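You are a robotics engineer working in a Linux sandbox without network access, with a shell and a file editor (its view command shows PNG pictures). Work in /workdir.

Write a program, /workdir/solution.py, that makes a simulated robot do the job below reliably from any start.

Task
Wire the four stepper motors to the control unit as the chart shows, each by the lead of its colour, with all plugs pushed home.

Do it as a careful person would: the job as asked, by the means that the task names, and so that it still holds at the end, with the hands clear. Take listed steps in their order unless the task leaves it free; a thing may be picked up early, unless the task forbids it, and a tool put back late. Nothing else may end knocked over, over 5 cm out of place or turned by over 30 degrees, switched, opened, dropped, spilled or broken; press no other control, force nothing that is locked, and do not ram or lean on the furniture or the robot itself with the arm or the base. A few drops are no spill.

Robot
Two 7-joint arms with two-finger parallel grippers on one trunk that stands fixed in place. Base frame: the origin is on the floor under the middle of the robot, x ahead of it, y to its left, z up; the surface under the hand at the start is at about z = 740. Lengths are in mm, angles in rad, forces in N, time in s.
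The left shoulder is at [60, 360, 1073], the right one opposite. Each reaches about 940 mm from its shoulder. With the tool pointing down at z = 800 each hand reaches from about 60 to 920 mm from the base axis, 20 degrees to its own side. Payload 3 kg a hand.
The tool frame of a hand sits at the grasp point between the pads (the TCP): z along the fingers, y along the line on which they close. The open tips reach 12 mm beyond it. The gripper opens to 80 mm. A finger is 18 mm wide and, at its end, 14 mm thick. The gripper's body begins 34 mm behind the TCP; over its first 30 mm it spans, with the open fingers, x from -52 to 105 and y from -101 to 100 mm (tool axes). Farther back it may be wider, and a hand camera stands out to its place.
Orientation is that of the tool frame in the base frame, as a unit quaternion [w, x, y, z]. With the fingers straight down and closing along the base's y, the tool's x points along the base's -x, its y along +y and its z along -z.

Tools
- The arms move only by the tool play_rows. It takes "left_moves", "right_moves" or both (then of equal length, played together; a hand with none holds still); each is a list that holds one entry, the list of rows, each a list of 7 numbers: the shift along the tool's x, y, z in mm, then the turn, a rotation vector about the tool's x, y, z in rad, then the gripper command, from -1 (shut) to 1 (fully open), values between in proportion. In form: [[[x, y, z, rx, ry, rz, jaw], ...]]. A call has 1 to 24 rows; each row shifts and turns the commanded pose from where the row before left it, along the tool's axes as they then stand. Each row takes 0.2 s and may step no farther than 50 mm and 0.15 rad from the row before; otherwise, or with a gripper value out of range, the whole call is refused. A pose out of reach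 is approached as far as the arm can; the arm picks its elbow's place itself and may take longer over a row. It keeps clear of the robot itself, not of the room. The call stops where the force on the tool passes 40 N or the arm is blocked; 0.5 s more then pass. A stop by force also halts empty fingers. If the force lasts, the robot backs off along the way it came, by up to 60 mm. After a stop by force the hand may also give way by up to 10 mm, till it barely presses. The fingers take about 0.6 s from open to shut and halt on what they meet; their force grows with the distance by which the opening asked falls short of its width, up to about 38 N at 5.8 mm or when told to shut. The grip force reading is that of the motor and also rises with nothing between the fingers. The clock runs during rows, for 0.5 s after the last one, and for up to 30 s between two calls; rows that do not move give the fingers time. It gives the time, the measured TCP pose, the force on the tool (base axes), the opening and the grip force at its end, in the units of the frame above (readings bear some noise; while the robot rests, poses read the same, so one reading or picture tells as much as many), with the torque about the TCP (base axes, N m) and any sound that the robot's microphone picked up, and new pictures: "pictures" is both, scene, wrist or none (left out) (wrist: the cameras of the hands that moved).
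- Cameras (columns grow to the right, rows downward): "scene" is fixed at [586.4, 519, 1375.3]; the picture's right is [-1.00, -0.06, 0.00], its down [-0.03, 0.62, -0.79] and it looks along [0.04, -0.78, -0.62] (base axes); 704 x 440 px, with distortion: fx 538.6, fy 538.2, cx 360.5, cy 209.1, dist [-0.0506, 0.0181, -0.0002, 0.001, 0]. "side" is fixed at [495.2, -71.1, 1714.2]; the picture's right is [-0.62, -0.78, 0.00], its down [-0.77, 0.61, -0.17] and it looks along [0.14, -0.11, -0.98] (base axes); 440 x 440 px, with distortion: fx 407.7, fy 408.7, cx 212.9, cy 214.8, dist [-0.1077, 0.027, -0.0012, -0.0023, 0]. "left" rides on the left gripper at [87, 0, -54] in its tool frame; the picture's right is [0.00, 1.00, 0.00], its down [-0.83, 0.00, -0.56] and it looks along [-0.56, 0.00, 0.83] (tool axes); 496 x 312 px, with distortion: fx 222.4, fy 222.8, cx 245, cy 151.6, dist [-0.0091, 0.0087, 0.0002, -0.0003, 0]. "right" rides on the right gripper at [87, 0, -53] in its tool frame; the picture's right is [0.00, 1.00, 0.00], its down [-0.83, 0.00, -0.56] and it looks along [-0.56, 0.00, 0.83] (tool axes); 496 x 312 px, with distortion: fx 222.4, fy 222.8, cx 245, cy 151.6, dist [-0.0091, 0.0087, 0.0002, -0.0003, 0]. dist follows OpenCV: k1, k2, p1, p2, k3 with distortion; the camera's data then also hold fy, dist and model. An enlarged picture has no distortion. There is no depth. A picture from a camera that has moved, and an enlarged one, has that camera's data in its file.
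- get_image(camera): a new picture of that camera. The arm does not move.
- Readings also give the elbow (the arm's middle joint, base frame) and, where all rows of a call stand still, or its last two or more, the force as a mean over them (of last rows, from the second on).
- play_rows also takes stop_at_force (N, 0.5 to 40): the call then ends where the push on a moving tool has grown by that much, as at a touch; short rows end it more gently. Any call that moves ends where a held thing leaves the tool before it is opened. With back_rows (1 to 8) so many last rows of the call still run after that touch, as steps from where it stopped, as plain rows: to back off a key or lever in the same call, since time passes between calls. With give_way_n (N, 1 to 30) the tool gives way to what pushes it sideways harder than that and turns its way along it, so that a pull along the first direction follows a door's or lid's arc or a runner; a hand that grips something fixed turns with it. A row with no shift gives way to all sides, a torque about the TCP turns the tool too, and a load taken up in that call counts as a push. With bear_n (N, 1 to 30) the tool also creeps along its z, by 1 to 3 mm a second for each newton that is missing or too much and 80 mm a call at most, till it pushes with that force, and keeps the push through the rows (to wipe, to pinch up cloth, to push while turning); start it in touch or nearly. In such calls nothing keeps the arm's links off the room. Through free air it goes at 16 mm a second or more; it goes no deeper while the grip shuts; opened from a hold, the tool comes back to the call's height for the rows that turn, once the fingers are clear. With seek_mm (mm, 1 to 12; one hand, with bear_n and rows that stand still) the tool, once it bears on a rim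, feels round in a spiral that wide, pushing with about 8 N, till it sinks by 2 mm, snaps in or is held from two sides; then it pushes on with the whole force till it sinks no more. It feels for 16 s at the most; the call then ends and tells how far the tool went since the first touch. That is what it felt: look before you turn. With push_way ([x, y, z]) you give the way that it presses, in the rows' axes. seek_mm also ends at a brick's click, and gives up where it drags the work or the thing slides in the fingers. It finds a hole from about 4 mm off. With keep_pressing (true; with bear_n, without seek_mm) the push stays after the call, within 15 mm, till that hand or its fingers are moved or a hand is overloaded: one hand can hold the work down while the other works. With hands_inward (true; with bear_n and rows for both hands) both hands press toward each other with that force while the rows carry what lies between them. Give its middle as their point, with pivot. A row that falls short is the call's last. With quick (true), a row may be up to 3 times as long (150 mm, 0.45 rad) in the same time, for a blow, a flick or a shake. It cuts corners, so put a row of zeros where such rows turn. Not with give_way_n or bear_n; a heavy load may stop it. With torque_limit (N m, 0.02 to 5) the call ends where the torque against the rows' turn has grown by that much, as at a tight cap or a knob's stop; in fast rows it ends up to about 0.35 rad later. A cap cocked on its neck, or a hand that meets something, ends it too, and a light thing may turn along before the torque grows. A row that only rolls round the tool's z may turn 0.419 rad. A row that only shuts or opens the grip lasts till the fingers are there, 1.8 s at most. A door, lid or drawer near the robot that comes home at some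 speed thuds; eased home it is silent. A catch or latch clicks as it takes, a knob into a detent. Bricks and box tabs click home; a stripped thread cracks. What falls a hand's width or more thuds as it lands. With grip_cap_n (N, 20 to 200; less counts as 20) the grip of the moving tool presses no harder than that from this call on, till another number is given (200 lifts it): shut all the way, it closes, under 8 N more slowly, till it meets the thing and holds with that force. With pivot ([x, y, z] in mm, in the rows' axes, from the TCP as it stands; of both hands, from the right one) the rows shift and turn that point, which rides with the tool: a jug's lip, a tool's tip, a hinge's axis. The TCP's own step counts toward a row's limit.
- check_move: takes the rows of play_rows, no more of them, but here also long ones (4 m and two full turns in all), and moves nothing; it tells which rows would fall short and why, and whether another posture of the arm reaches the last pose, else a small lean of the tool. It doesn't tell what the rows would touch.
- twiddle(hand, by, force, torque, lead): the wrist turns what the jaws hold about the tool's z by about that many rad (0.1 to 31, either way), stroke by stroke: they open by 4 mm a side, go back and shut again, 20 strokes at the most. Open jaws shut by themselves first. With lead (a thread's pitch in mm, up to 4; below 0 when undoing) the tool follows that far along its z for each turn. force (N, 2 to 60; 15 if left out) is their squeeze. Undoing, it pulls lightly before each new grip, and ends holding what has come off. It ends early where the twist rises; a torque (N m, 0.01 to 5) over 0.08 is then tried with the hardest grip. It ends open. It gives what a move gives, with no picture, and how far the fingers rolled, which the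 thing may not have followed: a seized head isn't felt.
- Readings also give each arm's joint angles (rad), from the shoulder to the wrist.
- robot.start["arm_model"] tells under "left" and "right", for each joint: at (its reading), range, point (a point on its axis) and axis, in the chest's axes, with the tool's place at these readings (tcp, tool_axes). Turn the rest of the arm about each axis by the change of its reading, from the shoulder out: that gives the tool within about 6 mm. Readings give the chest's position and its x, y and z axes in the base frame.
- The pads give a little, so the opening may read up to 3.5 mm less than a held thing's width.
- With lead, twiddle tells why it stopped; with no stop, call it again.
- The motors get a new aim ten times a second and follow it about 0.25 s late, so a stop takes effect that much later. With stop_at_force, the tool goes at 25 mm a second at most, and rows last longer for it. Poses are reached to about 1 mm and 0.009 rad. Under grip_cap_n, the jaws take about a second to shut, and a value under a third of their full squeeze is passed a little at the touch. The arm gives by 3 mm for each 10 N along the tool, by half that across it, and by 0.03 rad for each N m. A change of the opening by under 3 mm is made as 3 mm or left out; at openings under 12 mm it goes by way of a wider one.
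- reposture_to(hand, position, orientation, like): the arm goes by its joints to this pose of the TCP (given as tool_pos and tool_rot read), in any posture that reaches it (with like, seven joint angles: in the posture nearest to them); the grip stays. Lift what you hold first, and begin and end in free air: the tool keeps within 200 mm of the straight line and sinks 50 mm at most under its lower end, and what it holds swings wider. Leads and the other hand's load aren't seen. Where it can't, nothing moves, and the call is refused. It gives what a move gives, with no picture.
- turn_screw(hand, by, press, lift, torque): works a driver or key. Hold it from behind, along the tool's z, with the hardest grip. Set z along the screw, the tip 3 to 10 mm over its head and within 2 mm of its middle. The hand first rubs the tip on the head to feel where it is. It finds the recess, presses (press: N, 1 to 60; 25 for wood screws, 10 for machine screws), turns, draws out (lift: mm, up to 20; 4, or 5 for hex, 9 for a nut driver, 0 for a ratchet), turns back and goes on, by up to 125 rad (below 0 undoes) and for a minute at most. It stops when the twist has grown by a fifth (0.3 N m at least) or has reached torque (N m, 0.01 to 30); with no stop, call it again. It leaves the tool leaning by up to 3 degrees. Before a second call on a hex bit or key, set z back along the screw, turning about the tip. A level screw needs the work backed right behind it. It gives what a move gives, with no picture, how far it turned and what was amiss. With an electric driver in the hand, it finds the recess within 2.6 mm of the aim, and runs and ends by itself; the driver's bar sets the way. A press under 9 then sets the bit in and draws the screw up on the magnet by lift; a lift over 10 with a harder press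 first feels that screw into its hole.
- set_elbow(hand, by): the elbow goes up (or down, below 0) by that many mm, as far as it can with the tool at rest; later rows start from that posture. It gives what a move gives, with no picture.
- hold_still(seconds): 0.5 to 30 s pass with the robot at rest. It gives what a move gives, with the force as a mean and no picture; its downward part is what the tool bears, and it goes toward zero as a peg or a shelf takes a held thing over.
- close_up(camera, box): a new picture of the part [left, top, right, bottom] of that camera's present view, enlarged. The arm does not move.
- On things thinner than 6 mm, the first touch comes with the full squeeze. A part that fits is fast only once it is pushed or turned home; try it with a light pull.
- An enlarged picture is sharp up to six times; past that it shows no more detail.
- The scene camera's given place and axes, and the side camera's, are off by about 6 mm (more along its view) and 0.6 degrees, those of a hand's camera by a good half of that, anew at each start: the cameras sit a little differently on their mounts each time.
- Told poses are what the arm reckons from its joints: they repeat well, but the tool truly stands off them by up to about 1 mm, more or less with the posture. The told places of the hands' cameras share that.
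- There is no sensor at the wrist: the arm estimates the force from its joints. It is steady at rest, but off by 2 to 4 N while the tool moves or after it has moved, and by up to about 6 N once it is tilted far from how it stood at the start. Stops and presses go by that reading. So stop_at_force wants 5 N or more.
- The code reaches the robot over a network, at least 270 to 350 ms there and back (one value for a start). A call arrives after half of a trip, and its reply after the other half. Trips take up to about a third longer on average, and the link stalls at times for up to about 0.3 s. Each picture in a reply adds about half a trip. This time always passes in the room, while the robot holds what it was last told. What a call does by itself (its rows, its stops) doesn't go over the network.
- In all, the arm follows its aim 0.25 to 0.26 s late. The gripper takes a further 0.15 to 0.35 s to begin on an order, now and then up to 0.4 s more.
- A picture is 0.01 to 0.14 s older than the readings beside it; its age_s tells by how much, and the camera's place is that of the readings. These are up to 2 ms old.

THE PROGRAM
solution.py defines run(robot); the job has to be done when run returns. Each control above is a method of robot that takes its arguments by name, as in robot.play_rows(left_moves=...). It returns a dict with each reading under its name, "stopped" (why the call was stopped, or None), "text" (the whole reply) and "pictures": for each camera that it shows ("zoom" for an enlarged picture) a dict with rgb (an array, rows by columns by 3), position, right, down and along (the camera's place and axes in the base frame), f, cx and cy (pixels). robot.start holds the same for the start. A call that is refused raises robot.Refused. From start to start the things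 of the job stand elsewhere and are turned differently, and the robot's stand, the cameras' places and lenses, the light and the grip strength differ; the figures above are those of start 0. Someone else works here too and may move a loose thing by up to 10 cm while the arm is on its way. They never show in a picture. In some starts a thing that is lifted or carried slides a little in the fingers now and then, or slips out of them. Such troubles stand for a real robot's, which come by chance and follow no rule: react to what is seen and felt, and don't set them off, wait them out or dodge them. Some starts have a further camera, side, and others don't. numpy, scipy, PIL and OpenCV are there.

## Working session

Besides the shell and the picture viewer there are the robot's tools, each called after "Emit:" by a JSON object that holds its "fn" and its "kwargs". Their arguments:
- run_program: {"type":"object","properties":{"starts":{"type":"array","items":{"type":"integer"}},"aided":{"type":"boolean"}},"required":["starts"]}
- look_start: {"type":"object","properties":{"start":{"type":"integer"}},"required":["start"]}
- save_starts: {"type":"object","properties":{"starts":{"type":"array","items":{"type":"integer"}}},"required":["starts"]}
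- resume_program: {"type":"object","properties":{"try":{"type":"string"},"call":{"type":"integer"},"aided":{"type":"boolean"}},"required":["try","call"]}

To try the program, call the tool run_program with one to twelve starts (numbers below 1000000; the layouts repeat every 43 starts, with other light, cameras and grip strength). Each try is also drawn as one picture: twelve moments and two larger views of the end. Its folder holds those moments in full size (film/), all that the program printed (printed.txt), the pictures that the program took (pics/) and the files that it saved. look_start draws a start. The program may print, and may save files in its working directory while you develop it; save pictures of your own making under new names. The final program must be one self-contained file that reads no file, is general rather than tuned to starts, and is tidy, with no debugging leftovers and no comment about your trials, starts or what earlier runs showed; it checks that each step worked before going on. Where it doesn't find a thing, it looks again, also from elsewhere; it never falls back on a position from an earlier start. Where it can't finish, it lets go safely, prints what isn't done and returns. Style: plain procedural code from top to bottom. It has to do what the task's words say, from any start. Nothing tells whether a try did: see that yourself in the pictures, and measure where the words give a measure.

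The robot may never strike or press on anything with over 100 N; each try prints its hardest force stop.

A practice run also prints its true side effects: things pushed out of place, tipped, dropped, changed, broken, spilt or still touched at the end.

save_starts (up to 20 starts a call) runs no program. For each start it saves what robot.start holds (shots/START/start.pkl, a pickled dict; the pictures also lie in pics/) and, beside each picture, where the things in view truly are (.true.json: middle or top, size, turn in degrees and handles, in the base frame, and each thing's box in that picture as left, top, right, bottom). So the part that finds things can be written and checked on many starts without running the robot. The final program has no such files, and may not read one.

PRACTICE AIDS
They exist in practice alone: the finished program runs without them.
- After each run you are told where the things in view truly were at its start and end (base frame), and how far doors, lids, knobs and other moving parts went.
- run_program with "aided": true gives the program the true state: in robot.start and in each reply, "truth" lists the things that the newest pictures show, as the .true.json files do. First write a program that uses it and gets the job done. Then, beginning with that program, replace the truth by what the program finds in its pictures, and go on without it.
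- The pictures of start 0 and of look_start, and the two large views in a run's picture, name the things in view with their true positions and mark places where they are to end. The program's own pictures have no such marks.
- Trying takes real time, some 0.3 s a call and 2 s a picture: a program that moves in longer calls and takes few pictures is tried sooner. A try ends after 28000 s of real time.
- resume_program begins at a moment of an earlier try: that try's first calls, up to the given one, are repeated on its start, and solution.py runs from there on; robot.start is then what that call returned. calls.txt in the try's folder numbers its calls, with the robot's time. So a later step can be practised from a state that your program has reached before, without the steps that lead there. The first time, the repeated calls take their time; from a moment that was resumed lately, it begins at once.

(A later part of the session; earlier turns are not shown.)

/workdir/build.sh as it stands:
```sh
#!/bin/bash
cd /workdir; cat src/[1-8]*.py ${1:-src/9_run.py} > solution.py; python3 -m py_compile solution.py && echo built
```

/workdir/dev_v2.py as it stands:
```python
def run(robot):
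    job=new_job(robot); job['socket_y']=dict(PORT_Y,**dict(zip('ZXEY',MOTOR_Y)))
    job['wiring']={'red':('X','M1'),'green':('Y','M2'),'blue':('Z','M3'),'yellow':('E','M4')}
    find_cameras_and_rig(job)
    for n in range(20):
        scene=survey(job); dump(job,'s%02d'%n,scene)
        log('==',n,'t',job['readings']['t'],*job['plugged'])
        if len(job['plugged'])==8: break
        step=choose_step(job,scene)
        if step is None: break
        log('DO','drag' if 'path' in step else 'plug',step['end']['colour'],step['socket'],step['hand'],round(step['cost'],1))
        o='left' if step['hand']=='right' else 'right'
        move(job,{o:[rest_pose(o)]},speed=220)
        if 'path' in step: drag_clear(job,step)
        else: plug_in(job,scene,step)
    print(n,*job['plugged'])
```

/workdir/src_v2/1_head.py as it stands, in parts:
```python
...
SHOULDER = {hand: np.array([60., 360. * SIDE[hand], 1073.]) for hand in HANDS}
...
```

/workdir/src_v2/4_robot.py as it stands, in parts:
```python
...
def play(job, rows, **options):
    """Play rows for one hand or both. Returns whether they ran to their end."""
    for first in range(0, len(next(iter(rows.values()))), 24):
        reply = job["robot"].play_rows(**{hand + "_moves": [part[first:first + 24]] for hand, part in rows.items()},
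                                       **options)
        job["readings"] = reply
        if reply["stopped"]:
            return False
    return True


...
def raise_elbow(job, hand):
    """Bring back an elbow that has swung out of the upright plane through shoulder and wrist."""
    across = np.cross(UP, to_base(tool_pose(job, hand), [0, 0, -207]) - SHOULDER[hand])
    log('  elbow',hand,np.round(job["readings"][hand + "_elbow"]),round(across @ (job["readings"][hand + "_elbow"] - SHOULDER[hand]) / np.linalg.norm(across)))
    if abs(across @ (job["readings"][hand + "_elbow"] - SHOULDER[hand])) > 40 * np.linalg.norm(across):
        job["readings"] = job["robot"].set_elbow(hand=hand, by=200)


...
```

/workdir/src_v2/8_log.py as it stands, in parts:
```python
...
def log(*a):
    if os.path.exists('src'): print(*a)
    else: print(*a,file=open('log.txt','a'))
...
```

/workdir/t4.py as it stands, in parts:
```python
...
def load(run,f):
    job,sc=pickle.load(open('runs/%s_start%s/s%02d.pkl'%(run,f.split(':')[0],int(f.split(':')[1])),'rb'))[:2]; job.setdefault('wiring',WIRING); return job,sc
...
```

```bash
cd /workdir && for s in 2 8 10 20; do echo "#### $s"; grep -v "elbow\|grip \|   drag\|held\|socket\|see \|shut" runs/011_start$s/log.txt | cut -c1-100 | grep -v "^==" | paste -sd' ' | sed 's/ DO/\nDO/g' | tr -s ' ' | cut -c1-260; done
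```

```text
#### 2
DO plug red X left 10.3 grasp 0.2 (-158 90 13|-75 -11 -0) down [-0.2 -0.2 0.6] [-1. -1.1 1.2] enter [-13.6 -0.6 -0.1] True -7.9 [-5.5 -2.1 0.8] push 4.0 True True [ 0.3 -0.8 0.2] [-18.9 1.8 2.7] seated [ 0.9 -0.2 -0.4] (1 151 39|1 -1 0) 1.0
DO plug green M2 right 22.6 grasp 8.4 (-81 -133 18|106 -5 -12) down [ 0.3 -0.1 0.5] [-0.8 -1.6 1. ] enter [-14. -0.3 -0.3] True -8.1 [-0.8 -0.4 -1.1] push 4.0 True True [ 1.2 0.2 -0.6] [-11.8 -1.9 -0.3] seated [ 0.7 0. -0.5] (1 23 39|0 0 -0) 1.0
DO plug green Y right 2.0 grasp 3.2 (-25 -94 14|4 -17 -0) down [ 0.6 -0. -0.1] [ 0.3 -1.4 1.4] enter [-13.6 0. -0.5] True -7.7 [-3.9 0.1 -1.2] push 4.0 True True [ 1.1 0.3 -0.6] [-12.6 1.4 2.3] seated [ 1.3 -0.1 -0.7] (1 -220 39|-0 0 -0) 1.0
DO plug yellow E right 26.0 grasp 14.6 (-154 -44 13|111 -5 0) down [ 0.8 0.3 12.3] [ 1.2 -0.2 2.9] stopped in row 4 (right hand): the force on the tool change
DO drag yellow E right 28.2 down [0.1 0.5 0.7] [-0.4 -2.4 2.7] pinch 2.5 dragged 2.5 [-1.4 0. 0.9] None
DO plug yellow E right 10.1 grasp 0.0 (-121 -90 13|109 -11 0) down [-0.3 -0.1 0.2] [ 0.2 -1.7 0.2] enter [-13.4 0.3 0.3] True -8.1 [-4.6 -0.4 0.2] push 4.0 True True [ 0.4 0.6 -0.5] [-16.2 -1.3 4.2] seated [ 0.8 -0. -0.6] (1 -149 39|-0 0 -0) 1.0
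DO plug blue M3 left 39.6 grasp 24.4 (-96 -18 17|-84 -11 8) down [0.1 0. 1. ] [0.3 1.2 4.1] enter [-12.7 -0. 0.9] True -8.4 [-8. 0.9 1.2] push 4.0 True True [-2. -0.4 0.7] [-29.9 8.6 6.7] seated [-0.3 -0.3 -0.5] (1 -21 39|0 -2 -0) 1.0
DO drag blue Z right 15.4 down [0.2 0.2 0.6] [-0.6 -1.8 1.1] pinch 2.8 dragged 2.8 [-0.2 -0.4 1.1] None
DO plug blue Z left 0.2 grasp 0.5 (-127 89 13|33 -11 0) down [ 0.1 -0.1 0.3] [-1.5 -1.1 -1.2] enter [-13.2 -0.3 0.1] True -7.7 [-4.2 -0.8 0.6] push 4.0 True True [ 0.7 -0. -0. ] [-14.9 3.3 1.2] seated [ 0.9 -0.2 -0.3] (1 221 39|-0 1 -0) 1.0
DO plug red M1 left 45.5 grasp 0.1 (-234 64 13|-102 -11 -0) down [-0.1 0.4 -0.1] [-2. -0.6 2.6] enter [-13.6 -1. 0.1] True -7.6 [-3.4 -0.6 -0.2] push 4.0 True True [-0.3 -0.7 0.1] [-16.3 4.1 3. ] seated [-0.7 -0.2 -0.1] (0 67 39|1 1 1) 1.0
DO plug yellow M4 right 45.5 grasp 0.2 (-178 -83 13|90 -11 0) down [-0.4 -0.4 0.2] [-0.1 -2.4 1.2] enter [-13.3 0.4 -0.2] True -8.3 [-7.8 -0.9 2.2] push 4.0 True True [-0.1 0.6 -0.3] [-18.3 -2.8 5.7] seated [-0.2 0.4 -0.1] (1 -65 39|-0 -0 0) 1.0
#### 8
DO plug yellow E right 10.1 grasp 0.3 (-129 -113 13|63 -12 0) down [-0.4 -0.2 0.2] [-0.1 1.9 -0.3] enter [-13.9 0.9 -0.9] True -7.7 [-4.5 -1.7 1.1] push 4.0 True True [ 0.6 -0. 0.1] [-15.6 -4.8 4.2] seated [ 0.7 -0.2 -0.6] (1 -150 38|0 1 0) 1.0
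DO plug red X left 10.2 grasp 0.7 (-129 123 13|-73 -12 -0) down [0.3 0.3 0. ] [0. 1.1 1.5] enter [-13.2 0.1 -0.8] True -7.3 [-4.2 1.8 2.7] push 4.0 True True [ 1. -0.2 -0. ] [-13.6 2.4 4.8] seated [ 1.5 -0.2 -0.2] (4 149 38|0 0 -0) 1.0
DO plug green M2 right 19.8 grasp 3.7 (-82 -63 13|56 -11 0) down [0.4 0.2 0.4] [0. 1. 0.4] enter [-13.4 0.4 -0.3] True -8.2 [-5.1 0.5 -2. ] push 4.0 True True [0.5 0.3 0.4] [-18.8 -3.8 3.9] seated [ 0.7 0.2 -0.1] (2 22 38|-0 -0 0) 1.0
DO plug green Y right 5.0 grasp 6.2 (-28 -62 15|10 -24 -4) down [ 1. -0.7 0.1] [ 1.4 -0.1 -0.5] enter [-13.7 -0.5 -0. ] False -8.9 [ 0.6 -0.3 -1.2] seek [-5.2 -0.6 0.4] 2, 1072.9] chest axes: [[1.0, 0.0, 0.0], [0.0, 1.0, 0.0], [0.0, 0.0, 1.0]] push 4.0 True Tr
DO plug blue M3 left 23.6 grasp 8.7 (-85 94 17|-80 -17 8) down [-0.1 0.1 -0.5] [-0.8 0.4 1.6] enter [-14.2 0.1 -0.1] True -8.5 [-2.8 -0.7 2.2] push 4.0 True True [-0.3 -0.4 0.1] [-17.8 4.4 5.5] seated [ 0.1 -0.4 0.2] (2 -23 38|-0 0 -0) 1.0
DO plug blue Z left 2.4 grasp 4.3 (-25 77 14|-2 -24 -0) down [-0. -0.2 0.6] [0.4 0.8 3.7] enter [-13.1 -0.5 -0.6] True -7.9 [-3.9 0.6 3.6] push 4.0 True True [ 0.7 -0.1 0.5] [-16.4 1.7 4. ] seated [ 1.5 -0.3 -0. ] (4 219 38|-0 0 0) 1.0
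DO drag yellow M4 right 54.2 down [ 0.4 -0.4 1.2] [-2.8 0.5 2.5] pinch 2.5 dragged 2.5 [-0.4 3. -0.9] None
DO plug yellow M4 right 50.6 grasp 4.2 (-131 -79 13|82 -11 0) down [0.2 0.6 0.3] [ 2.9 -0.7 0.6] enter [-13.9 -0.2 0.2] True -7.8 [-2.8 1.4 -0.4] push 4.0 True True [0.2 0.1 0.4] [-16.2 0.9 2.4] seated [ 0. 0.2 -0.2] (1 -66 38|0 0 -0) 1.0
DO drag red M1 right 55.4 down [-0.1 -0.2 1.3] [0.6 0.5 2.8] pinch 2.3 dragged 2.3 [ 0.5 -0.6 -1.6] None
DO plug red M1 left 45.2 grasp 0.4 (-203 35 13|-84 -11 -0) down [ 0.3 -0.5 0.4] [-0.3 0.7 3.4] enter [-13.3 -0.6 -0.3] True -7.9 [-6.6 0.5 3.5] push 4.0 True True [ 0.5 -0. -0.4] [-19.5 5.8 6.9] seated [ 0.5 -0.2 -0. ] (3 65 38|-0 1 -0) 1.0
#### 10
DO plug yellow E right 11.0 grasp 0.6 (-140 -111 15|100 -11 -0) down [-0.1 -0.3 0.8] [0.2 0.6 2. ] enter [-13.5 0.8 -0.6] True -8.1 [-4.5 0.4 2.3] push 4.0 True True [-0.6 0.5 0.2] [-20.7 -1.5 6.8] seated [ 0. 0.1 -0. ] (-1 -150 40|0 1 0) 1.0
DO plug red X left 11.1 grasp 0.6 (-129 33 15|-74 -12 0) down [ 0.3 -0.1 -0.2] [ 0. -0.8 -2. ] enter [-13.3 -0.2 -0.4] True -7.0 [-0.7 -0.9 -2.9] push 4.0 True True [ 1.3 -0.5 -0.4] [-11.2 0.1 2.1] seated [ 2.1 -0.1 -0.6] (4 150 40|1 0 0) 1.0
DO plug green M2 right 22.3 grasp 8.5 (-77 -91 19|76 -11 -8) down [ 1.1 -0.6 -0.3] [0.4 0.7 2.1] enter [-14.2 0.2 0.4] True -8.0 [-3.6 -0.7 0.6] push 4.0 True True [ 0.8 0.2 -0.3] [-10.2 -1.4 2.3] seated [ 0.2 -0.1 -0.2] (2 22 40|0 1 -0) 1.0
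DO plug green Y right 4.1 grasp 3.6 (-27 -71 15|5 -17 0) down [-0.4 0.3 0.3] [0.7 0. 1.8] enter [-13.6 -0.1 -0.5] True -8.0 [-5. 0.9 2.1] push 4.0 True True [-0.6 0.1 0.1] [-20.4 1.4 6.3] seated [-0.3 -0.1 0. ] (-2 -220 39|-0 0 0) 0.99
DO drag blue M3 left 41.3 down [0.1 0.2 0.5] [ 0.1 -0.4 -0.1] pinch 2.2 dragged 2.2 [ 0.8 -0.7 0.3] None
DO plug blue M3 right 17.7 grasp 2.3 (-107 84 15|-42 -12 0) down [-0.1 0.8 0.3] [ 0.8 -0.9 0.8] enter [-14. 0.7 0.1] True -8.1 [-5.9 0.7 2.4] push 4.0 True True [-0.5 0.4 -0.2] [-20. -2.9 6.1] seated [-0.3 -0. -0. ] (1 -22 40|-0 -0 -0) 1.0
DO plug blue Z left 3.5 grasp 3.5 (-44 106 16|20 -12 -4) down [ 0.5 -0.2 0.6] [ 0.1 -0.7 0.6] enter [-13.4 0.6 0.5] False -6.9 [-0.7 -0.5 2. ] push 4.0 True False [-2.4 -0.1 -0.3] [-17.8 1.5 5. ] push 7.0 True True [ 1.7 -0.3 -0.4] [-16.4 2.2 6.5] seated [ 2.3
DO plug red M1 left 47.7 grasp 1.1 (-164 31 15|-73 -12 0) down [0.5 0.3 0.1] [ 1. 0. -0.9] enter [-13.5 0.2 -0.1] True -7.5 [-2.7 -1.4 0.7] push 4.0 True True [ 0.4 -0.4 -0.2] [-15.7 1. 2.6] seated [ 0.5 -0. -0.2] (3 66 40|0 0 0) 1.0
DO drag yellow M4 right 55.4 down [-0.4 -0.5 0.3] [-0.5 0.3 3.6] pinch 2.8 dragged 2.8 [ 0.7 -1.5 1.7] None
DO plug yellow M4 right 45.3 grasp 0.6 (-132 -94 15|83 -11 0) down [ 0.3 0.2 -0.2] [ 1.9 -0.5 0.7] enter [-13.6 -0.1 -0.3] True -8.1 [-5.8 0.3 2.5] push 4.0 True True [-0.4 0.2 -0.1] [-19.4 -2.8 5.7] seated [-0.5 -0.2 0.2] (-0 -66 40|-1 0 -1) 1.0
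#### 20
DO plug red X left 10.0 grasp 0.3 (-133 52 13|-76 -12 -0) down [-0.3 0.5 0. ] [-2.1 -0.7 0.4] enter [-13.3 -0.4 -0.8] True -7.8 [-5. 0.4 0.3] push 4.0 True True [ 0.7 -0.5 -0.2] [-16.2 1.3 4.1] seated [ 1.2 -0.1 -0.5] (1 150 39|0 1 0) 1.0
DO plug yellow E right 10.0 grasp 0.0 (-122 -69 13|85 -11 0) down [0.3 0.6 0. ] [-2.6 -0.6 0.5] enter [-13.2 -0.4 0.5] True -7.1 [-5. -1.7 1.2] push 4.0 True True [ 1.4 -0.2 -0.1] [-16.5 -4.2 4.2] seated [ 1.9 0.4 -0.1] (3 -149 39|1 -2 0) 0.8
DO plug green M2 right 24.6 grasp 9.2 (-81 -32 17|92 -5 -12) down [0.2 0.3 0.2] [-2.3 -1.8 1.8] enter [-14. -0.4 -1. ] True -8.0 [-2.8 1.1 1.3] push 4.0 True True [ 0.7 0.7 -0. ] [-15.3 -0.5 4.4] seated [ 0.7 0.4 -0.6] (2 23 38|0 -0 -0) 1.0
DO plug green Y right 5.4 grasp 8.0 (-28 -22 14|11 -24 0) down [ 0.1 -0.3 1. ] [-0.4 -0.8 2.9] enter [-13. 0.1 -0.2] True -7.1 [-3.7 -1.6 0.9] push 4.0 True True [ 1.3 0.3 -0. ] [-12.5 -1.4 2. ] seated [ 1.5 0.3 -0.2] (4 -219 39|-0 0 -0) 1.0
DO plug blue M3 left 27.2 grasp 11.4 (-91 51 18|-78 -24 9) down [ 0. 0.2 -0.2] [-0.8 0.1 -0.2] enter [-13.7 -0.7 0.5] True -7.4 [-3.8 -0.4 -0.1] push 4.0 True True [ 1. -0.4 0.2] [-11.2 2.5 2.6] seated [-0.2 0.1 0.4] (1 -21 39|0 1 0) 1.0
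DO drag blue Z left 12.1 down [0.6 0.4 0.7] [-1. -0.7 1.6] pinch 2.5 dragged 2.5 [-1.5 -0.3 0.2] None
DO plug blue Z left 2.8 grasp 2.6 (-72 103 13|24 -13 0) down [ 0. -0.1 -0. ] [-1. 0.1 -0.3] enter [-13.9 0.1 -0.4] True -8.3 [-4.4 -0.2 0. ] push 4.0 True True [ 0.1 -0.3 0.1] [-20.7 2.5 5.7] seated [ 0.1 0.1 -0.2] (0 220 39|0 0 0) 1.0
DO plug red M1 left 54.1 grasp 8.9 (-170 47 13|-75 -11 -0) down [0.2 0.1 2.5] [-3. 0.1 4. ] enter [-13.3 0. 0.2] True -8.0 [-3.9 -0.9 0.8] push 4.0 True True [ 0.2 -0.5 0.1] [-17.8 2.3 5.7] seated [-0.1 -0. 0.2] (1 66 39|0 1 -0) 1.0
DO drag yellow M4 right 54.6 down [-0.2 -0.4 1. ] [-2.5 1.5 3.9] pinch 2.8 dragged 2.8 [-0.4 -0.6 0.9] None
DO plug yellow M4 right 45.3 grasp 0.0 (-127 -96 13|73 -11 0) down [-0.2 -0.3 -0.2] [-2.1 0.2 0.2] enter [-14. -0. -0.1] True -7.8 [-2.6 0.3 0.5] push 4.0 True True [ 1.2 0.4 -0.2] [-15. -0.3 3.9] seated [ 0.5 0.6 -0.2] (2 -65 39|0 1 0) 1.0
```

```bash
cd /workdir && python3 - <<'E'
import re
s=open('src/4_robot.py').read()
s=s.replace('''        if reply["stopped"]:
''','''        if reply["stopped"]:
            if 'changed' not in reply['stopped'] and 'sank' not in reply['stopped']: log('  STOP',reply['t'],reply['stopped'],[(h,reply[h+'_joint angles'],reply[h+'_tool_pos']) for h in rows])
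''')
s=s.replace('''    log('  elbow',hand,np.round(job["readings"][hand + "_elbow"]),round(across @ (job["readings"][hand + "_elbow"] - SHOULDER[hand]) / np.linalg.norm(across)))
''','')
s=s.replace('''        job["readings"] = job["robot"].set_elbow(hand=hand, by=200)
''','''        log('  elbow',hand,round(across @ (job["readings"][hand + "_elbow"] - SHOULDER[hand]) / np.linalg.norm(across)),job['readings'][hand+'_joint angles'])
        job["readings"] = job["robot"].set_elbow(hand=hand, by=200)
        log('  elbow->',round(across @ (job["readings"][hand + "_elbow"] - SHOULDER[hand]) / np.linalg.norm(across)),job['readings'][hand+'_joint angles'])
''')
open('src/4_robot.py','w').write(s)
E
./build.sh dev_v2.py && python3 -c "
import pickle
s=pickle.load(open('shots/0/start.pkl','rb')); print([k for k in s]); import pprint; pprint.pprint(s['arm_model'],width=200)"
```

```text
built
['stopped', 'text', 't', 'left_tool_pos', 'left_tool_rot', 'left_contact_force', 'left_wrist_torque', 'left_grip_width', 'left_grasp_force', 'left_joint angles', 'left_elbow', 'right_tool_pos', 'right_tool_rot', 'right_contact_force', 'right_wrist_torque', 'right_grip_width', 'right_grasp_force', 'right_joint angles', 'right_elbow', 'chest position', 'chest axes', 'pictures', 'arm_model']
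{'left': {'at': [0.39951, -0.13299, 0.09948, 2.22721, 0.01501, 1.0472, 0.49061],
          'axis': [[0.0, 0.0, -1.0], [0.389, 0.9212, 0.0], [0.1222, -0.0516, -0.9912], [0.4778, 0.8784, 0.0132], [-0.7637, 0.4079, 0.5003], [0.4712, 0.882, 0.0002], [0.0003, -0.0004, 1.0]],
          'point': [[60.0, 360.0, 0.0], [60.0, 360.0, 0.0], [21.4, 376.3, 313.2], [93.1, 337.1, 324.1], [422.2, 159.9, 203.4], [422.2, 159.9, 203.4], [499.8, 118.5, 96.4]],
          'range': [[-2.86234, 2.86234], [-1.72788, 1.72788], [-2.86234, 2.86234], [0.10472, 3.03687], [-2.86234, 2.86234], [-0.57596, 3.12414], [-3.64774, 2.07694]],
          'slides': [False, False, False, False, False, False, False],
          'tcp': [499.8, 118.5, -3.6],
          'tool_axes': [[-1.0, 0.0001, 0.0003], [0.0001, 1.0, 0.0004], [-0.0003, 0.0004, -1.0]]},
 'right': {'at': [-0.09547, -0.07819, 0.0178, 2.25654, 0.00157, 0.96307, -0.07871],
           'axis': [[0.0, 0.0, 1.0], [0.0954, 0.9954, 0.0], [-0.0778, 0.0075, 0.9969], [0.0778, 0.997, -0.0014], [0.8185, -0.0646, -0.5708], [0.0787, 0.9969, -0.0001], [0.0003, -0.0001, -1.0]],
           'point': [[60.0, -360.0, 0.0], [60.0, -360.0, 0.0], [35.4, -357.6, 315.0], [117.4, -364.0, 321.5], [478.7, -392.4, 170.0], [478.7, -392.4, 170.0], [566.4, -399.3, 63.0]],
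           'range': [[-2.86234, 2.86234], [-1.72788, 1.72788], [-2.86234, 2.86234], [0.10472, 3.03687], [-2.86234, 2.86234], [-0.57596, 3.12414], [-3.64774, 2.07694]],
           'slides': [False, False, False, False, False, False, False],
           'tcp': [566.5, -399.4, -37.0],
           'tool_axes': [[-1.0, 0.0001, -0.0003], [0.0001, 1.0, -0.0001], [0.0003, -0.0001, -1.0]]}}
```

Emit:
{"fn": "run_program", "kwargs": {"starts": [0,3,4,5,6,7,9,11,12,13,14,15]}}

```text
start 0: the program ran to its end; ended at 582 s after 318 calls; force stops 0; side effects: none; picture: runs/012_start0/film.png
truly, at the start (base frame, mm): red lead middle [635.0, 92.0, 742.0]; red plug middle [627.0, -25.0, 746.0], turned -173.0 degrees; red plug middle [672.0, -20.0, 746.0], turned -173.0 degrees; green lead middle [736.0, -291.0, 742.0]; green plug middle [694.0, -180.0, 746.0], turned 10.0 degrees; green plug middle [740.0, -173.0, 746.0], turned 9.0 degrees; blue lead middle [746.0, 46.0, 742.0]; blue plug middle [709.0, -65.0, 746.0], turned 173.0 degrees; blue plug middle [754.0, -71.0, 746.0], turned 173.0 degrees; yellow lead middle [662.0, -206.0, 742.0]; yellow plug middle [625.0, -96.0, 746.0], turned 13.0 degrees; yellow plug middle [670.0, -86.0, 746.0], turned 13.0 degrees; levelling nut middle [641.0, 198.0, 747.0], turned 0.0 degrees; levelling nut middle [641.0, 273.0, 747.0], turned 0.0 degrees; levelling nut middle [713.0, 210.0, 747.0], turned 0.0 degrees; levelling nut middle [713.0, 285.0, 747.0], turned 0.0 degrees
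truly, at the end (base frame, mm): red lead middle [659.0, -16.0, 759.0]; red plug middle [772.0, -64.0, 780.0], turned -90.0 degrees; red plug middle [772.0, 20.0, 780.0], turned -91.0 degrees; green lead middle [675.0, -229.0, 762.0]; green plug middle [772.0, -108.0, 780.0], turned -89.0 degrees; green plug middle [772.0, -350.0, 780.0], turned -90.0 degrees; blue lead middle [674.0, -30.0, 765.0]; blue plug middle [772.0, -152.0, 780.0], turned -90.0 degrees; blue plug middle [772.0, 90.0, 780.0], turned -90.0 degrees; yellow lead middle [659.0, -236.0, 759.0]; yellow plug middle [772.0, -196.0, 780.0], turned -90.0 degrees; yellow plug middle [772.0, -280.0, 780.0], turned -90.0 degrees; levelling nut middle [713.0, 210.0, 747.0], turned 0.0 degrees; levelling nut middle [641.0, 198.0, 747.0], turned 0.0 degrees; linear bearing middle [789.0, 215.0, 751.0], turned -90.0 degrees; linear bearing middle [831.0, 215.0, 751.0], turned -90.0 degrees
11 X E M2 Y M4 M3 Z M1

start 3: the program ran to its end; ended at 559 s after 295 calls; force stops 0; side effects: none; picture: runs/012_start3/film.png
truly, at the start (base frame, mm): red lead middle [648.0, 123.0, 744.0]; red plug middle [586.0, 22.0, 746.0], turned 159.0 degrees; red plug middle [632.0, 6.0, 747.0], turned 160.0 degrees; green lead middle [741.0, -220.0, 742.0]; green plug middle [697.0, -110.0, 746.0], turned 11.0 degrees; green plug middle [743.0, -101.0, 746.0], turned 11.0 degrees; blue lead middle [648.0, 109.0, 744.0]; blue plug middle [696.0, 0.0, 746.0], turned -144.0 degrees; blue plug middle [733.0, 28.0, 747.0], turned -145.0 degrees; yellow lead middle [570.0, -192.0, 742.0]; yellow plug middle [585.0, -75.0, 746.0], turned -18.0 degrees; yellow plug middle [628.0, -90.0, 746.0],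 turned -18.0 degrees; levelling nut middle [641.0, 298.0, 747.0], turned 0.0 degrees; levelling nut middle [641.0, 373.0, 747.0], turned 0.0 degrees; levelling nut middle [713.0, 310.0, 747.0], turned 0.0 degrees; levelling nut middle [713.0, 385.0, 747.0], turned 0.0 degrees
truly, at the end (base frame, mm): red lead middle [661.0, 94.0, 759.0]; red plug middle [772.0, 36.0, 780.0], turned -90.0 degrees; red plug middle [772.0, 120.0, 780.0], turned -90.0 degrees; green lead middle [674.0, -128.0, 761.0]; green plug middle [772.0, -8.0, 780.0], turned -89.0 degrees; green plug middle [772.0, -250.0, 780.0], turned -91.0 degrees; blue lead middle [688.0, 78.0, 764.0]; blue plug middle [772.0, -52.0, 780.0], turned -91.0 degrees; blue plug middle [772.0, 190.0, 780.0], turned -90.0 degrees; yellow lead middle [659.0, -144.0, 760.0]; yellow plug middle [772.0, -96.0, 780.0], turned -90.0 degrees; yellow plug middle [772.0, -180.0, 780.0], turned -90.0 degrees; levelling nut middle [713.0, 310.0, 747.0], turned 0.0 degrees; levelling nut middle [641.0, 298.0, 747.0], turned 0.0 degrees; linear bearing middle [789.0, 315.0, 751.0], turned -90.0 degrees; linear bearing middle [831.0, 315.0, 751.0], turned -90.0 degrees
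10 X E M3 M2 Y Z M1 M4

start 4: the program ran to its end; ended at 493 s after 263 calls; force stops 0; side effects: none; picture: runs/012_start4/film.png
truly, at the start (base frame, mm): red lead middle [548.0, 155.0, 741.0]; red plug middle [587.0, 44.0, 746.0], turned -149.0 degrees; red plug middle [626.0, 67.0, 746.0], turned -149.0 degrees; green lead middle [743.0, -183.0, 743.0]; green plug middle [714.0, -60.0, 747.0], turned 3.0 degrees; green plug middle [773.0, -74.0, 746.0], turned 3.0 degrees; blue lead middle [744.0, 148.0, 742.0]; blue plug middle [704.0, 38.0, 746.0], turned 170.0 degrees; blue plug middle [749.0, 29.0, 746.0], turned 170.0 degrees; yellow lead middle [704.0, -152.0, 743.0]; yellow plug middle [618.0, -66.0, 746.0], turned 35.0 degrees; yellow plug middle [660.0, -46.0, 746.0], turned 34.0 degrees; levelling nut middle [641.0, 298.0, 747.0], turned 0.0 degrees; levelling nut middle [713.0, 310.0, 747.0], turned 0.0 degrees; levelling nut middle [641.0, 373.0, 747.0], turned 0.0 degrees
truly, at the end (base frame, mm): red lead middle [659.0, 83.0, 759.0]; red plug middle [772.0, 36.0, 780.0], turned -88.0 degrees; red plug middle [772.0, 120.0, 780.0], turned -90.0 degrees; green lead middle [722.0, -115.0, 754.0]; green plug middle [772.0, -8.0, 780.0], turned -90.0 degrees; green plug middle [776.0, -48.0, 746.0], turned -3.0 degrees; blue lead middle [674.0, 69.0, 765.0]; blue plug middle [772.0, -52.0, 780.0], turned -91.0 degrees; blue plug middle [772.0, 190.0, 780.0], turned -89.0 degrees; yellow lead middle [685.0, -151.0, 760.0]; yellow plug middle [772.0, -96.0, 780.0], turned -90.0 degrees; yellow plug middle [772.0, -180.0, 780.0], turned -91.0 degrees; levelling nut middle [713.0, 310.0, 747.0], turned 0.0 degrees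; levelling nut middle [641.0, 298.0, 747.0], turned 0.0 degrees; linear bearing middle [789.0, 315.0, 751.0], turned -90.0 degrees; linear bearing middle [831.0, 315.0, 751.0], turned -90.0 degrees
9 E X M2 M3 Z M4 M1

start 5: the program ran to its end; ended at 502 s after 272 calls; force stops 0; side effects: none; picture: runs/012_start5/film.png
truly, at the start (base frame, mm): red lead middle [644.0, 148.0, 742.0]; red plug middle [616.0, 34.0, 746.0], turned 177.0 degrees; red plug middle [662.0, 32.0, 746.0], turned 177.0 degrees; green lead middle [687.0, -280.0, 745.0]; green plug middle [699.0, -160.0, 746.0], turned -15.0 degrees; green plug middle [743.0, -177.0, 746.0], turned -16.0 degrees; blue lead middle [693.0, 47.0, 743.0]; blue plug middle [648.0, -65.0, 746.0], turned -168.0 degrees; blue plug middle [693.0, -56.0, 746.0], turned -168.0 degrees; yellow lead middle [648.0, -288.0, 742.0]; yellow plug middle [587.0, -194.0, 746.0], turned 18.0 degrees; yellow plug middle [625.0, -167.0, 746.0], turned 16.0 degrees; levelling nut middle [641.0, 248.0, 747.0], turned 0.0 degrees; levelling nut middle [713.0, 260.0, 747.0], turned 0.0 degrees; levelling nut middle [641.0, 323.0, 747.0], turned 0.0 degrees; levelling nut middle [713.0, 335.0, 747.0], turned 0.0 degrees
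truly, at the end (base frame, mm): red lead middle [660.0, 37.0, 759.0]; red plug middle [772.0, -14.0, 780.0], turned -90.0 degrees; red plug middle [772.0, 70.0, 780.0], turned -90.0 degrees; green lead middle [674.0, -177.0, 762.0]; green plug middle [772.0, -58.0, 780.0], turned -89.0 degrees; green plug middle [772.0, -300.0, 780.0], turned -91.0 degrees; blue lead middle [679.0, 28.0, 762.0]; blue plug middle [772.0, -102.0, 780.0], turned -91.0 degrees; blue plug middle [772.0, 139.0, 780.0], turned -88.0 degrees; yellow lead middle [659.0, -194.0, 760.0]; yellow plug middle [772.0, -146.0, 780.0], turned -91.0 degrees; yellow plug middle [772.0, -230.0, 780.0], turned -89.0 degrees; levelling nut middle [713.0, 260.0, 747.0], turned 0.0 degrees; levelling nut middle [641.0, 248.0, 747.0], turned 0.0 degrees; linear bearing middle [789.0, 265.0, 751.0], turned -90.0 degrees; linear bearing middle [831.0, 265.0, 751.0], turned -90.0 degrees
9 E X Z M3 M2 Y M1 M4

start 6: the program ran to its end; ended at 855 s after 447 calls; force stops 8, the hardest at 69 N; side effects: none; picture: runs/012_start6/film.png
truly, at the start (base frame, mm): red lead middle [601.0, 192.0, 742.0]; red plug middle [584.0, 75.0, 746.0], turned -177.0 degrees; red plug middle [630.0, 78.0, 746.0], turned -177.0 degrees; green lead middle [731.0, -180.0, 743.0]; green plug middle [693.0, -69.0, 746.0], turned 12.0 degrees; green plug middle [739.0, -63.0, 746.0], turned 5.0 degrees; blue lead middle [709.0, 118.0, 742.0]; blue plug middle [679.0, 4.0, 746.0], turned 177.0 degrees; blue plug middle [725.0, 1.0, 746.0], turned 177.0 degrees; yellow lead middle [701.0, -251.0, 743.0]; yellow plug middle [625.0, -158.0, 746.0], turned 29.0 degrees; yellow plug middle [656.0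, -148.0, 747.0], turned 40.0 degrees; levelling nut middle [641.0, 298.0, 747.0], turned 0.0 degrees; levelling nut middle [641.0, 373.0, 747.0], turned 0.0 degrees; levelling nut middle [713.0, 310.0, 747.0], turned 0.0 degrees
truly, at the end (base frame, mm): red lead middle [660.0, 85.0, 759.0]; red plug middle [772.0, 36.0, 780.0], turned -90.0 degrees; red plug middle [772.0, 120.0, 780.0], turned -90.0 degrees; green lead middle [648.0, -148.0, 767.0]; green plug middle [772.0, -9.0, 780.0], turned -87.0 degrees; green plug middle [678.0, -257.0, 748.0], turned -128.0 degrees; blue lead middle [675.0, 68.0, 761.0]; blue plug middle [772.0, -52.0, 780.0], turned -91.0 degrees; blue plug middle [772.0, 190.0, 780.0], turned -89.0 degrees; yellow lead middle [662.0, -156.0, 781.0]; yellow plug middle [771.0, -97.0, 780.0], turned -88.0 degrees; yellow plug middle [767.0, -182.0, 781.0], turned -83.0 degrees; levelling nut middle [641.0, 373.0, 747.0], turned 0.0 degrees; levelling nut middle [641.0, 298.0, 747.0], turned 0.0 degrees; levelling nut middle [713.0, 385.0, 747.0], turned 0.0 degrees; levelling nut middle [713.0, 310.0, 747.0], turned 0.0 degrees
19 X M3 Z M2 E M4 M1

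start 7: the program ran to its end; ended at 585 s after 297 calls; force stops 1, the hardest at 43 N; side effects: none; picture: runs/012_start7/film.png
truly, at the start (base frame, mm): red lead middle [672.0, 227.0, 742.0]; red plug middle [617.0, 123.0, 746.0], turned 163.0 degrees; red plug middle [661.0, 109.0, 746.0], turned 163.0 degrees; green lead middle [729.0, -221.0, 742.0]; green plug middle [688.0, -111.0, 746.0], turned 9.0 degrees; green plug middle [733.0, -103.0, 746.0], turned 9.0 degrees; blue lead middle [732.0, 95.0, 742.0]; blue plug middle [713.0, -21.0, 746.0], turned -178.0 degrees; blue plug middle [759.0, -20.0, 746.0], turned -178.0 degrees; yellow lead middle [653.0, -114.0, 742.0]; yellow plug middle [624.0, -3.0, 746.0], turned 10.0 degrees; yellow plug middle [670.0, 5.0, 746.0], turned 10.0 degrees; levelling nut middle [641.0, 298.0, 747.0], turned 0.0 degrees; levelling nut middle [713.0, 310.0, 747.0], turned 0.0 degrees; levelling nut middle [641.0, 373.0, 747.0], turned 0.0 degrees
truly, at the end (base frame, mm): red lead middle [660.0, 85.0, 759.0]; red plug middle [772.0, 36.0, 780.0], turned -89.0 degrees; red plug middle [772.0, 120.0, 780.0], turned -90.0 degrees; green lead middle [675.0, -128.0, 761.0]; green plug middle [772.0, -8.0, 780.0], turned -89.0 degrees; green plug middle [772.0, -250.0, 780.0], turned -91.0 degrees; blue lead middle [674.0, 68.0, 762.0]; blue plug middle [772.0, -52.0, 780.0], turned -90.0 degrees; blue plug middle [771.0, 190.0, 781.0], turned -89.0 degrees; yellow lead middle [659.0, -134.0, 759.0]; yellow plug middle [772.0, -96.0, 780.0], turned -90.0 degrees; yellow plug middle [772.0, -180.0, 780.0], turned -90.0 degrees; levelling nut middle [714.0, 312.0, 747.0], turned -2.0 degrees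; levelling nut middle [641.0, 298.0, 747.0], turned 0.0 degrees; linear bearing middle [789.0, 315.0, 751.0], turned -90.0 degrees; linear bearing middle [831.0, 315.0, 751.0], turned -90.0 degrees
10 E X M2 Y Z M3 M1 M4

start 9: the program ran to its end; ended at 607 s after 320 calls; force stops 0; side effects: hb nut4 was pushed out of place; picture: runs/012_start9/film.png
truly, at the start (base frame, mm): red lead middle [661.0, 168.0, 742.0]; red plug middle [588.0, 74.0, 746.0], turned 150.0 degrees; red plug middle [630.0, 56.0, 746.0], turned 155.0 degrees; green lead middle [735.0, -248.0, 742.0]; green plug middle [683.0, -141.0, 746.0], turned 15.0 degrees; green plug middle [728.0, -130.0, 746.0], turned 15.0 degrees; blue lead middle [752.0, 191.0, 742.0]; blue plug middle [725.0, 89.0, 746.0], turned 180.0 degrees; blue plug middle [753.0, 65.0, 746.0], turned 173.0 degrees; yellow lead middle [646.0, -137.0, 742.0]; yellow plug middle [628.0, -24.0, 746.0], turned 5.0 degrees; yellow plug middle [674.0, -20.0, 746.0], turned 5.0 degrees; levelling nut middle [641.0, 298.0, 747.0], turned 0.0 degrees; levelling nut middle [641.0, 373.0, 747.0], turned 0.0 degrees; levelling nut middle [713.0, 310.0, 747.0], turned 0.0 degrees; levelling nut middle [713.0, 385.0, 747.0], turned 0.0 degrees
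truly, at the end (base frame, mm): red lead middle [727.0, 3.0, 797.0]; red plug middle [772.0, 35.0, 780.0], turned -87.0 degrees; red plug middle [771.0, 119.0, 780.0], turned -88.0 degrees; green lead middle [674.0, -128.0, 763.0]; green plug middle [772.0, -8.0, 780.0], turned -90.0 degrees; green plug middle [772.0, -250.0, 780.0], turned -91.0 degrees; blue lead middle [674.0, 69.0, 761.0]; blue plug middle [772.0, -52.0, 781.0], turned -92.0 degrees; blue plug middle [772.0, 190.0, 780.0], turned -89.0 degrees; yellow lead middle [659.0, -133.0, 760.0]; yellow plug middle [772.0, -96.0, 780.0], turned -90.0 degrees; yellow plug middle [772.0, -180.0, 780.0], turned -90.0 degrees; linear bearing middle [791.0, 315.0, 752.0], turned -90.0 degrees; levelling nut middle [698.0, 340.0, 747.0], turned -68.0 degrees; linear bearing middle [833.0, 315.0, 752.0], turned -90.0 degrees; levelling nut middle [567.0, 325.0, 747.0], turned -14.0 degrees
11 X E M2 Y M4 M1 Z M3

start 11: the program ran to its end; ended at 651 s after 348 calls; force stops 1, the hardest at 41 N; side effects: none; picture: runs/012_start11/film.png
truly, at the start (base frame, mm): red lead middle [636.0, 119.0, 742.0]; red plug middle [615.0, 8.0, 746.0], turned 176.0 degrees; red plug middle [660.0, 5.0, 746.0], turned 176.0 degrees; green lead middle [728.0, -270.0, 742.0]; green plug middle [702.0, -155.0, 746.0], turned 2.0 degrees; green plug middle [748.0, -154.0, 746.0], turned 2.0 degrees; blue lead middle [731.0, 37.0, 742.0]; blue plug middle [700.0, -77.0, 746.0], turned 176.0 degrees; blue plug middle [746.0, -80.0, 746.0], turned 176.0 degrees; yellow lead middle [601.0, -258.0, 742.0]; yellow plug middle [615.0, -141.0, 746.0], turned -18.0 degrees; yellow plug middle [658.0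, -155.0, 746.0], turned -18.0 degrees
truly, at the end (base frame, mm): red lead middle [661.0, -21.0, 759.0]; red plug middle [772.0, -64.0, 780.0], turned -91.0 degrees; red plug middle [772.0, 20.0, 780.0], turned -91.0 degrees; green lead middle [674.0, -229.0, 761.0]; green plug middle [772.0, -109.0, 780.0], turned -87.0 degrees; green plug middle [772.0, -350.0, 780.0], turned -91.0 degrees; blue lead middle [674.0, -32.0, 764.0]; blue plug middle [772.0, -152.0, 780.0], turned -90.0 degrees; blue plug middle [772.0, 90.0, 780.0], turned -89.0 degrees; yellow lead middle [659.0, -244.0, 760.0]; yellow plug middle [772.0, -196.0, 780.0], turned -91.0 degrees; yellow plug middle [772.0, -281.0, 780.0], turned -88.0 degrees; levelling nut middle [713.0, 210.0, 747.0], turned 0.0 degrees; levelling nut middle [641.0, 198.0, 747.0], turned -1.0 degrees; linear bearing middle [789.0, 215.0, 751.0], turned -90.0 degrees; linear bearing middle [831.0, 215.0, 751.0], turned -90.0 degrees
13 X E M2 Y M3 Z M1 M4

start 12: the program ran to its end; ended at 738 s after 402 calls; force stops 3, the hardest at 47 N; side effects: none; picture: runs/012_start12/film.png
truly, at the start (base frame, mm): red lead middle [634.0, 235.0, 742.0]; red plug middle [608.0, 120.0, 746.0], turned 178.0 degrees; red plug middle [654.0, 118.0, 746.0], turned 178.0 degrees; green lead middle [683.0, -195.0, 742.0]; green plug middle [696.0, -77.0, 746.0], turned -17.0 degrees; green plug middle [740.0, -91.0, 746.0], turned -17.0 degrees; blue lead middle [753.0, 145.0, 742.0]; blue plug middle [705.0, 45.0, 746.0], turned 153.0 degrees; blue plug middle [746.0, 24.0, 746.0], turned 153.0 degrees; yellow lead middle [565.0, -200.0, 742.0]; yellow plug middle [588.0, -84.0, 746.0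], turned -22.0 degrees; yellow plug middle [630.0, -102.0, 746.0], turned -22.0 degrees; levelling nut middle [641.0, 298.0, 747.0], turned 0.0 degrees; levelling nut middle [641.0, 373.0, 747.0], turned 0.0 degrees; levelling nut middle [713.0, 310.0, 747.0], turned 0.0 degrees; levelling nut middle [713.0, 385.0, 747.0], turned 0.0 degrees
truly, at the end (base frame, mm): red lead middle [660.0, 88.0, 759.0]; red plug middle [772.0, 35.0, 780.0], turned -89.0 degrees; red plug middle [772.0, 120.0, 780.0], turned -90.0 degrees; green lead middle [673.0, -126.0, 763.0]; green plug middle [772.0, -8.0, 780.0], turned -89.0 degrees; green plug middle [771.0, -249.0, 780.0], turned -92.0 degrees; blue lead middle [676.0, 65.0, 762.0]; blue plug middle [772.0, -52.0, 780.0], turned -91.0 degrees; blue plug middle [772.0, 190.0, 780.0], turned -90.0 degrees; yellow lead middle [659.0, -144.0, 759.0]; yellow plug middle [772.0, -96.0, 780.0], turned -90.0 degrees; yellow plug middle [772.0, -180.0, 780.0], turned -90.0 degrees; levelling nut middle [601.0, 106.0, 747.0], turned 94.0 degrees; levelling nut middle [713.0, 310.0, 747.0], turned 0.0 degrees; linear bearing middle [789.0, 315.0, 751.0], turned -90.0 degrees; linear bearing middle [831.0, 315.0, 751.0], turned -90.0 degrees
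13 X E M2 Y M3 Z M1 M4

start 13: the program ran to its end; ended at 673 s after 377 calls; force stops 1, the hardest at 44 N; side effects: none; picture: runs/012_start13/film.png
truly, at the start (base frame, mm): red lead middle [629.0, 124.0, 742.0]; red plug middle [618.0, 7.0, 746.0], turned -174.0 degrees; red plug middle [663.0, 12.0, 746.0], turned -174.0 degrees; green lead middle [703.0, -177.0, 743.0]; green plug middle [707.0, -61.0, 746.0], turned -14.0 degrees; green plug middle [753.0, -69.0, 746.0], turned -12.0 degrees; blue lead middle [712.0, 139.0, 742.0]; blue plug middle [709.0, 21.0, 746.0], turned -170.0 degrees; blue plug middle [754.0, 29.0, 746.0], turned -170.0 degrees; yellow lead middle [649.0, -233.0, 743.0]; yellow plug middle [599.0, -121.0, 746.0], turned 17.0 degrees; yellow plug middle [639.0, -124.0, 746.0], turned 22.0 degrees; levelling nut middle [641.0, 298.0, 747.0], turned 0.0 degrees; levelling nut middle [641.0, 373.0, 747.0], turned 0.0 degrees; levelling nut middle [713.0, 310.0, 747.0], turned 0.0 degrees; levelling nut middle [713.0, 385.0, 747.0], turned 0.0 degrees
truly, at the end (base frame, mm): red lead middle [660.0, 85.0, 759.0]; red plug middle [772.0, 36.0, 780.0], turned -90.0 degrees; red plug middle [772.0, 120.0, 780.0], turned -90.0 degrees; green lead middle [687.0, -128.0, 771.0]; green plug middle [772.0, -8.0, 780.0], turned 91.0 degrees; green plug middle [772.0, -250.0, 780.0], turned 89.0 degrees; blue lead middle [675.0, 68.0, 761.0]; blue plug middle [772.0, -52.0, 780.0], turned -91.0 degrees; blue plug middle [772.0, 190.0, 780.0], turned -90.0 degrees; yellow lead middle [671.0, -114.0, 771.0]; yellow plug middle [772.0, -96.0, 780.0], turned -91.0 degrees; yellow plug middle [771.0, -179.0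, 780.0], turned -94.0 degrees; levelling nut middle [713.0, 310.0, 747.0], turned 0.0 degrees; levelling nut middle [641.0, 298.0, 747.0], turned 0.0 degrees; linear bearing middle [789.0, 315.0, 751.0], turned -90.0 degrees; linear bearing middle [831.0, 315.0, 751.0], turned -90.0 degrees
15 X E M3 Z Y M2 M4 M1

start 14: the program ran to its end; ended at 806 s after 414 calls; force stops 2, the hardest at 41 N; side effects: none; picture: runs/012_start14/film.png
truly, at the start (base frame, mm): red lead middle [670.0, 254.0, 742.0]; red plug middle [671.0, 136.0, 746.0], turned -168.0 degrees; red plug middle [716.0, 145.0, 746.0], turned -168.0 degrees; green lead middle [721.0, -238.0, 742.0]; green plug middle [717.0, -137.0, 746.0], turned -19.0 degrees; green plug middle [743.0, -112.0, 746.0], turned 0.0 degrees; blue lead middle [729.0, 140.0, 744.0]; blue plug middle [677.0, 36.0, 746.0], turned 164.0 degrees; blue plug middle [721.0, 24.0, 746.0], turned 164.0 degrees; yellow lead middle [671.0, -205.0, 744.0]; yellow plug middle [603.0, -107.0, 746.0], turned 24.0 degrees; yellow plug middle [646.0, -92.0, 746.0], turned 26.0 degrees; levelling nut middle [641.0, 298.0, 747.0], turned 0.0 degrees; levelling nut middle [641.0, 373.0, 747.0], turned 0.0 degrees; levelling nut middle [713.0, 310.0, 747.0], turned 0.0 degrees; levelling nut middle [713.0, 385.0, 747.0], turned 0.0 degrees
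truly, at the end (base frame, mm): red lead middle [662.0, 73.0, 754.0]; red plug middle [764.0, -12.0, 749.0], turned -128.0 degrees; red plug middle [772.0, 120.0, 780.0], turned -89.0 degrees; green lead middle [674.0, -128.0, 764.0]; green plug middle [772.0, -8.0, 780.0], turned -89.0 degrees; green plug middle [772.0, -250.0, 780.0], turned -91.0 degrees; blue lead middle [722.0, 101.0, 765.0]; blue plug middle [771.0, -51.0, 780.0], turned -93.0 degrees; blue plug middle [772.0, 190.0, 780.0], turned 90.0 degrees; yellow lead middle [640.0, -217.0, 751.0]; yellow plug middle [638.0, -97.0, 746.0], turned -23.0 degrees; yellow plug middle [772.0, -180.0, 780.0], turned -89.0 degrees; linear bearing middle [789.0, 315.0, 751.0], turned -90.0 degrees; levelling nut middle [713.0, 310.0, 747.0], turned 0.0 degrees; linear bearing middle [831.0, 315.0, 751.0], turned -90.0 degrees; levelling nut middle [679.0, 67.0, 747.0], turned -20.0 degrees
19 E X M3 M2 Y Z

start 15: the program ran to its end; ended at 620 s after 322 calls; force stops 0; side effects: none; picture: runs/012_start15/film.png
truly, at the start (base frame, mm): red lead middle [609.0, 191.0, 742.0]; red plug middle [587.0, 76.0, 746.0], turned -179.0 degrees; red plug middle [633.0, 76.0, 746.0], turned -179.0 degrees; green lead middle [744.0, -201.0, 742.0]; green plug middle [710.0, -87.0, 746.0], turned 7.0 degrees; green plug middle [756.0, -85.0, 746.0], turned 4.0 degrees; blue lead middle [740.0, 105.0, 742.0]; blue plug middle [708.0, -8.0, 746.0], turned 175.0 degrees; blue plug middle [753.0, -12.0, 746.0], turned 175.0 degrees; yellow lead middle [671.0, -191.0, 742.0]; yellow plug middle [612.0, -89.0, 746.0], turned 20.0 degrees; yellow plug middle [655.0, -73.0, 746.0], turned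 19.0 degrees; levelling nut middle [641.0, 298.0, 747.0], turned 0.0 degrees; levelling nut middle [641.0, 373.0, 747.0], turned 0.0 degrees; levelling nut middle [713.0, 310.0, 747.0], turned 0.0 degrees; levelling nut middle [713.0, 385.0, 747.0], turned 0.0 degrees
truly, at the end (base frame, mm): red lead middle [659.0, 84.0, 759.0]; red plug middle [772.0, 36.0, 780.0], turned -90.0 degrees; red plug middle [772.0, 120.0, 780.0], turned -90.0 degrees; green lead middle [673.0, -129.0, 765.0]; green plug middle [772.0, -8.0, 780.0], turned -88.0 degrees; green plug middle [772.0, -250.0, 780.0], turned -91.0 degrees; blue lead middle [674.0, 69.0, 765.0]; blue plug middle [772.0, -52.0, 780.0], turned -92.0 degrees; blue plug middle [772.0, 190.0, 780.0], turned -90.0 degrees; yellow lead middle [659.0, -144.0, 759.0]; yellow plug middle [772.0, -96.0, 780.0], turned -90.0 degrees; yellow plug middle [772.0, -180.0, 780.0], turned -90.0 degrees; levelling nut middle [713.0, 310.0, 747.0], turned 0.0 degrees; levelling nut middle [641.0, 298.0, 747.0], turned 0.0 degrees; linear bearing middle [789.0, 315.0, 751.0], turned -90.0 degrees; linear bearing middle [831.0, 315.0, 751.0], turned -90.0 degrees
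11 X E M2 Y M3 Z M1 M4
```

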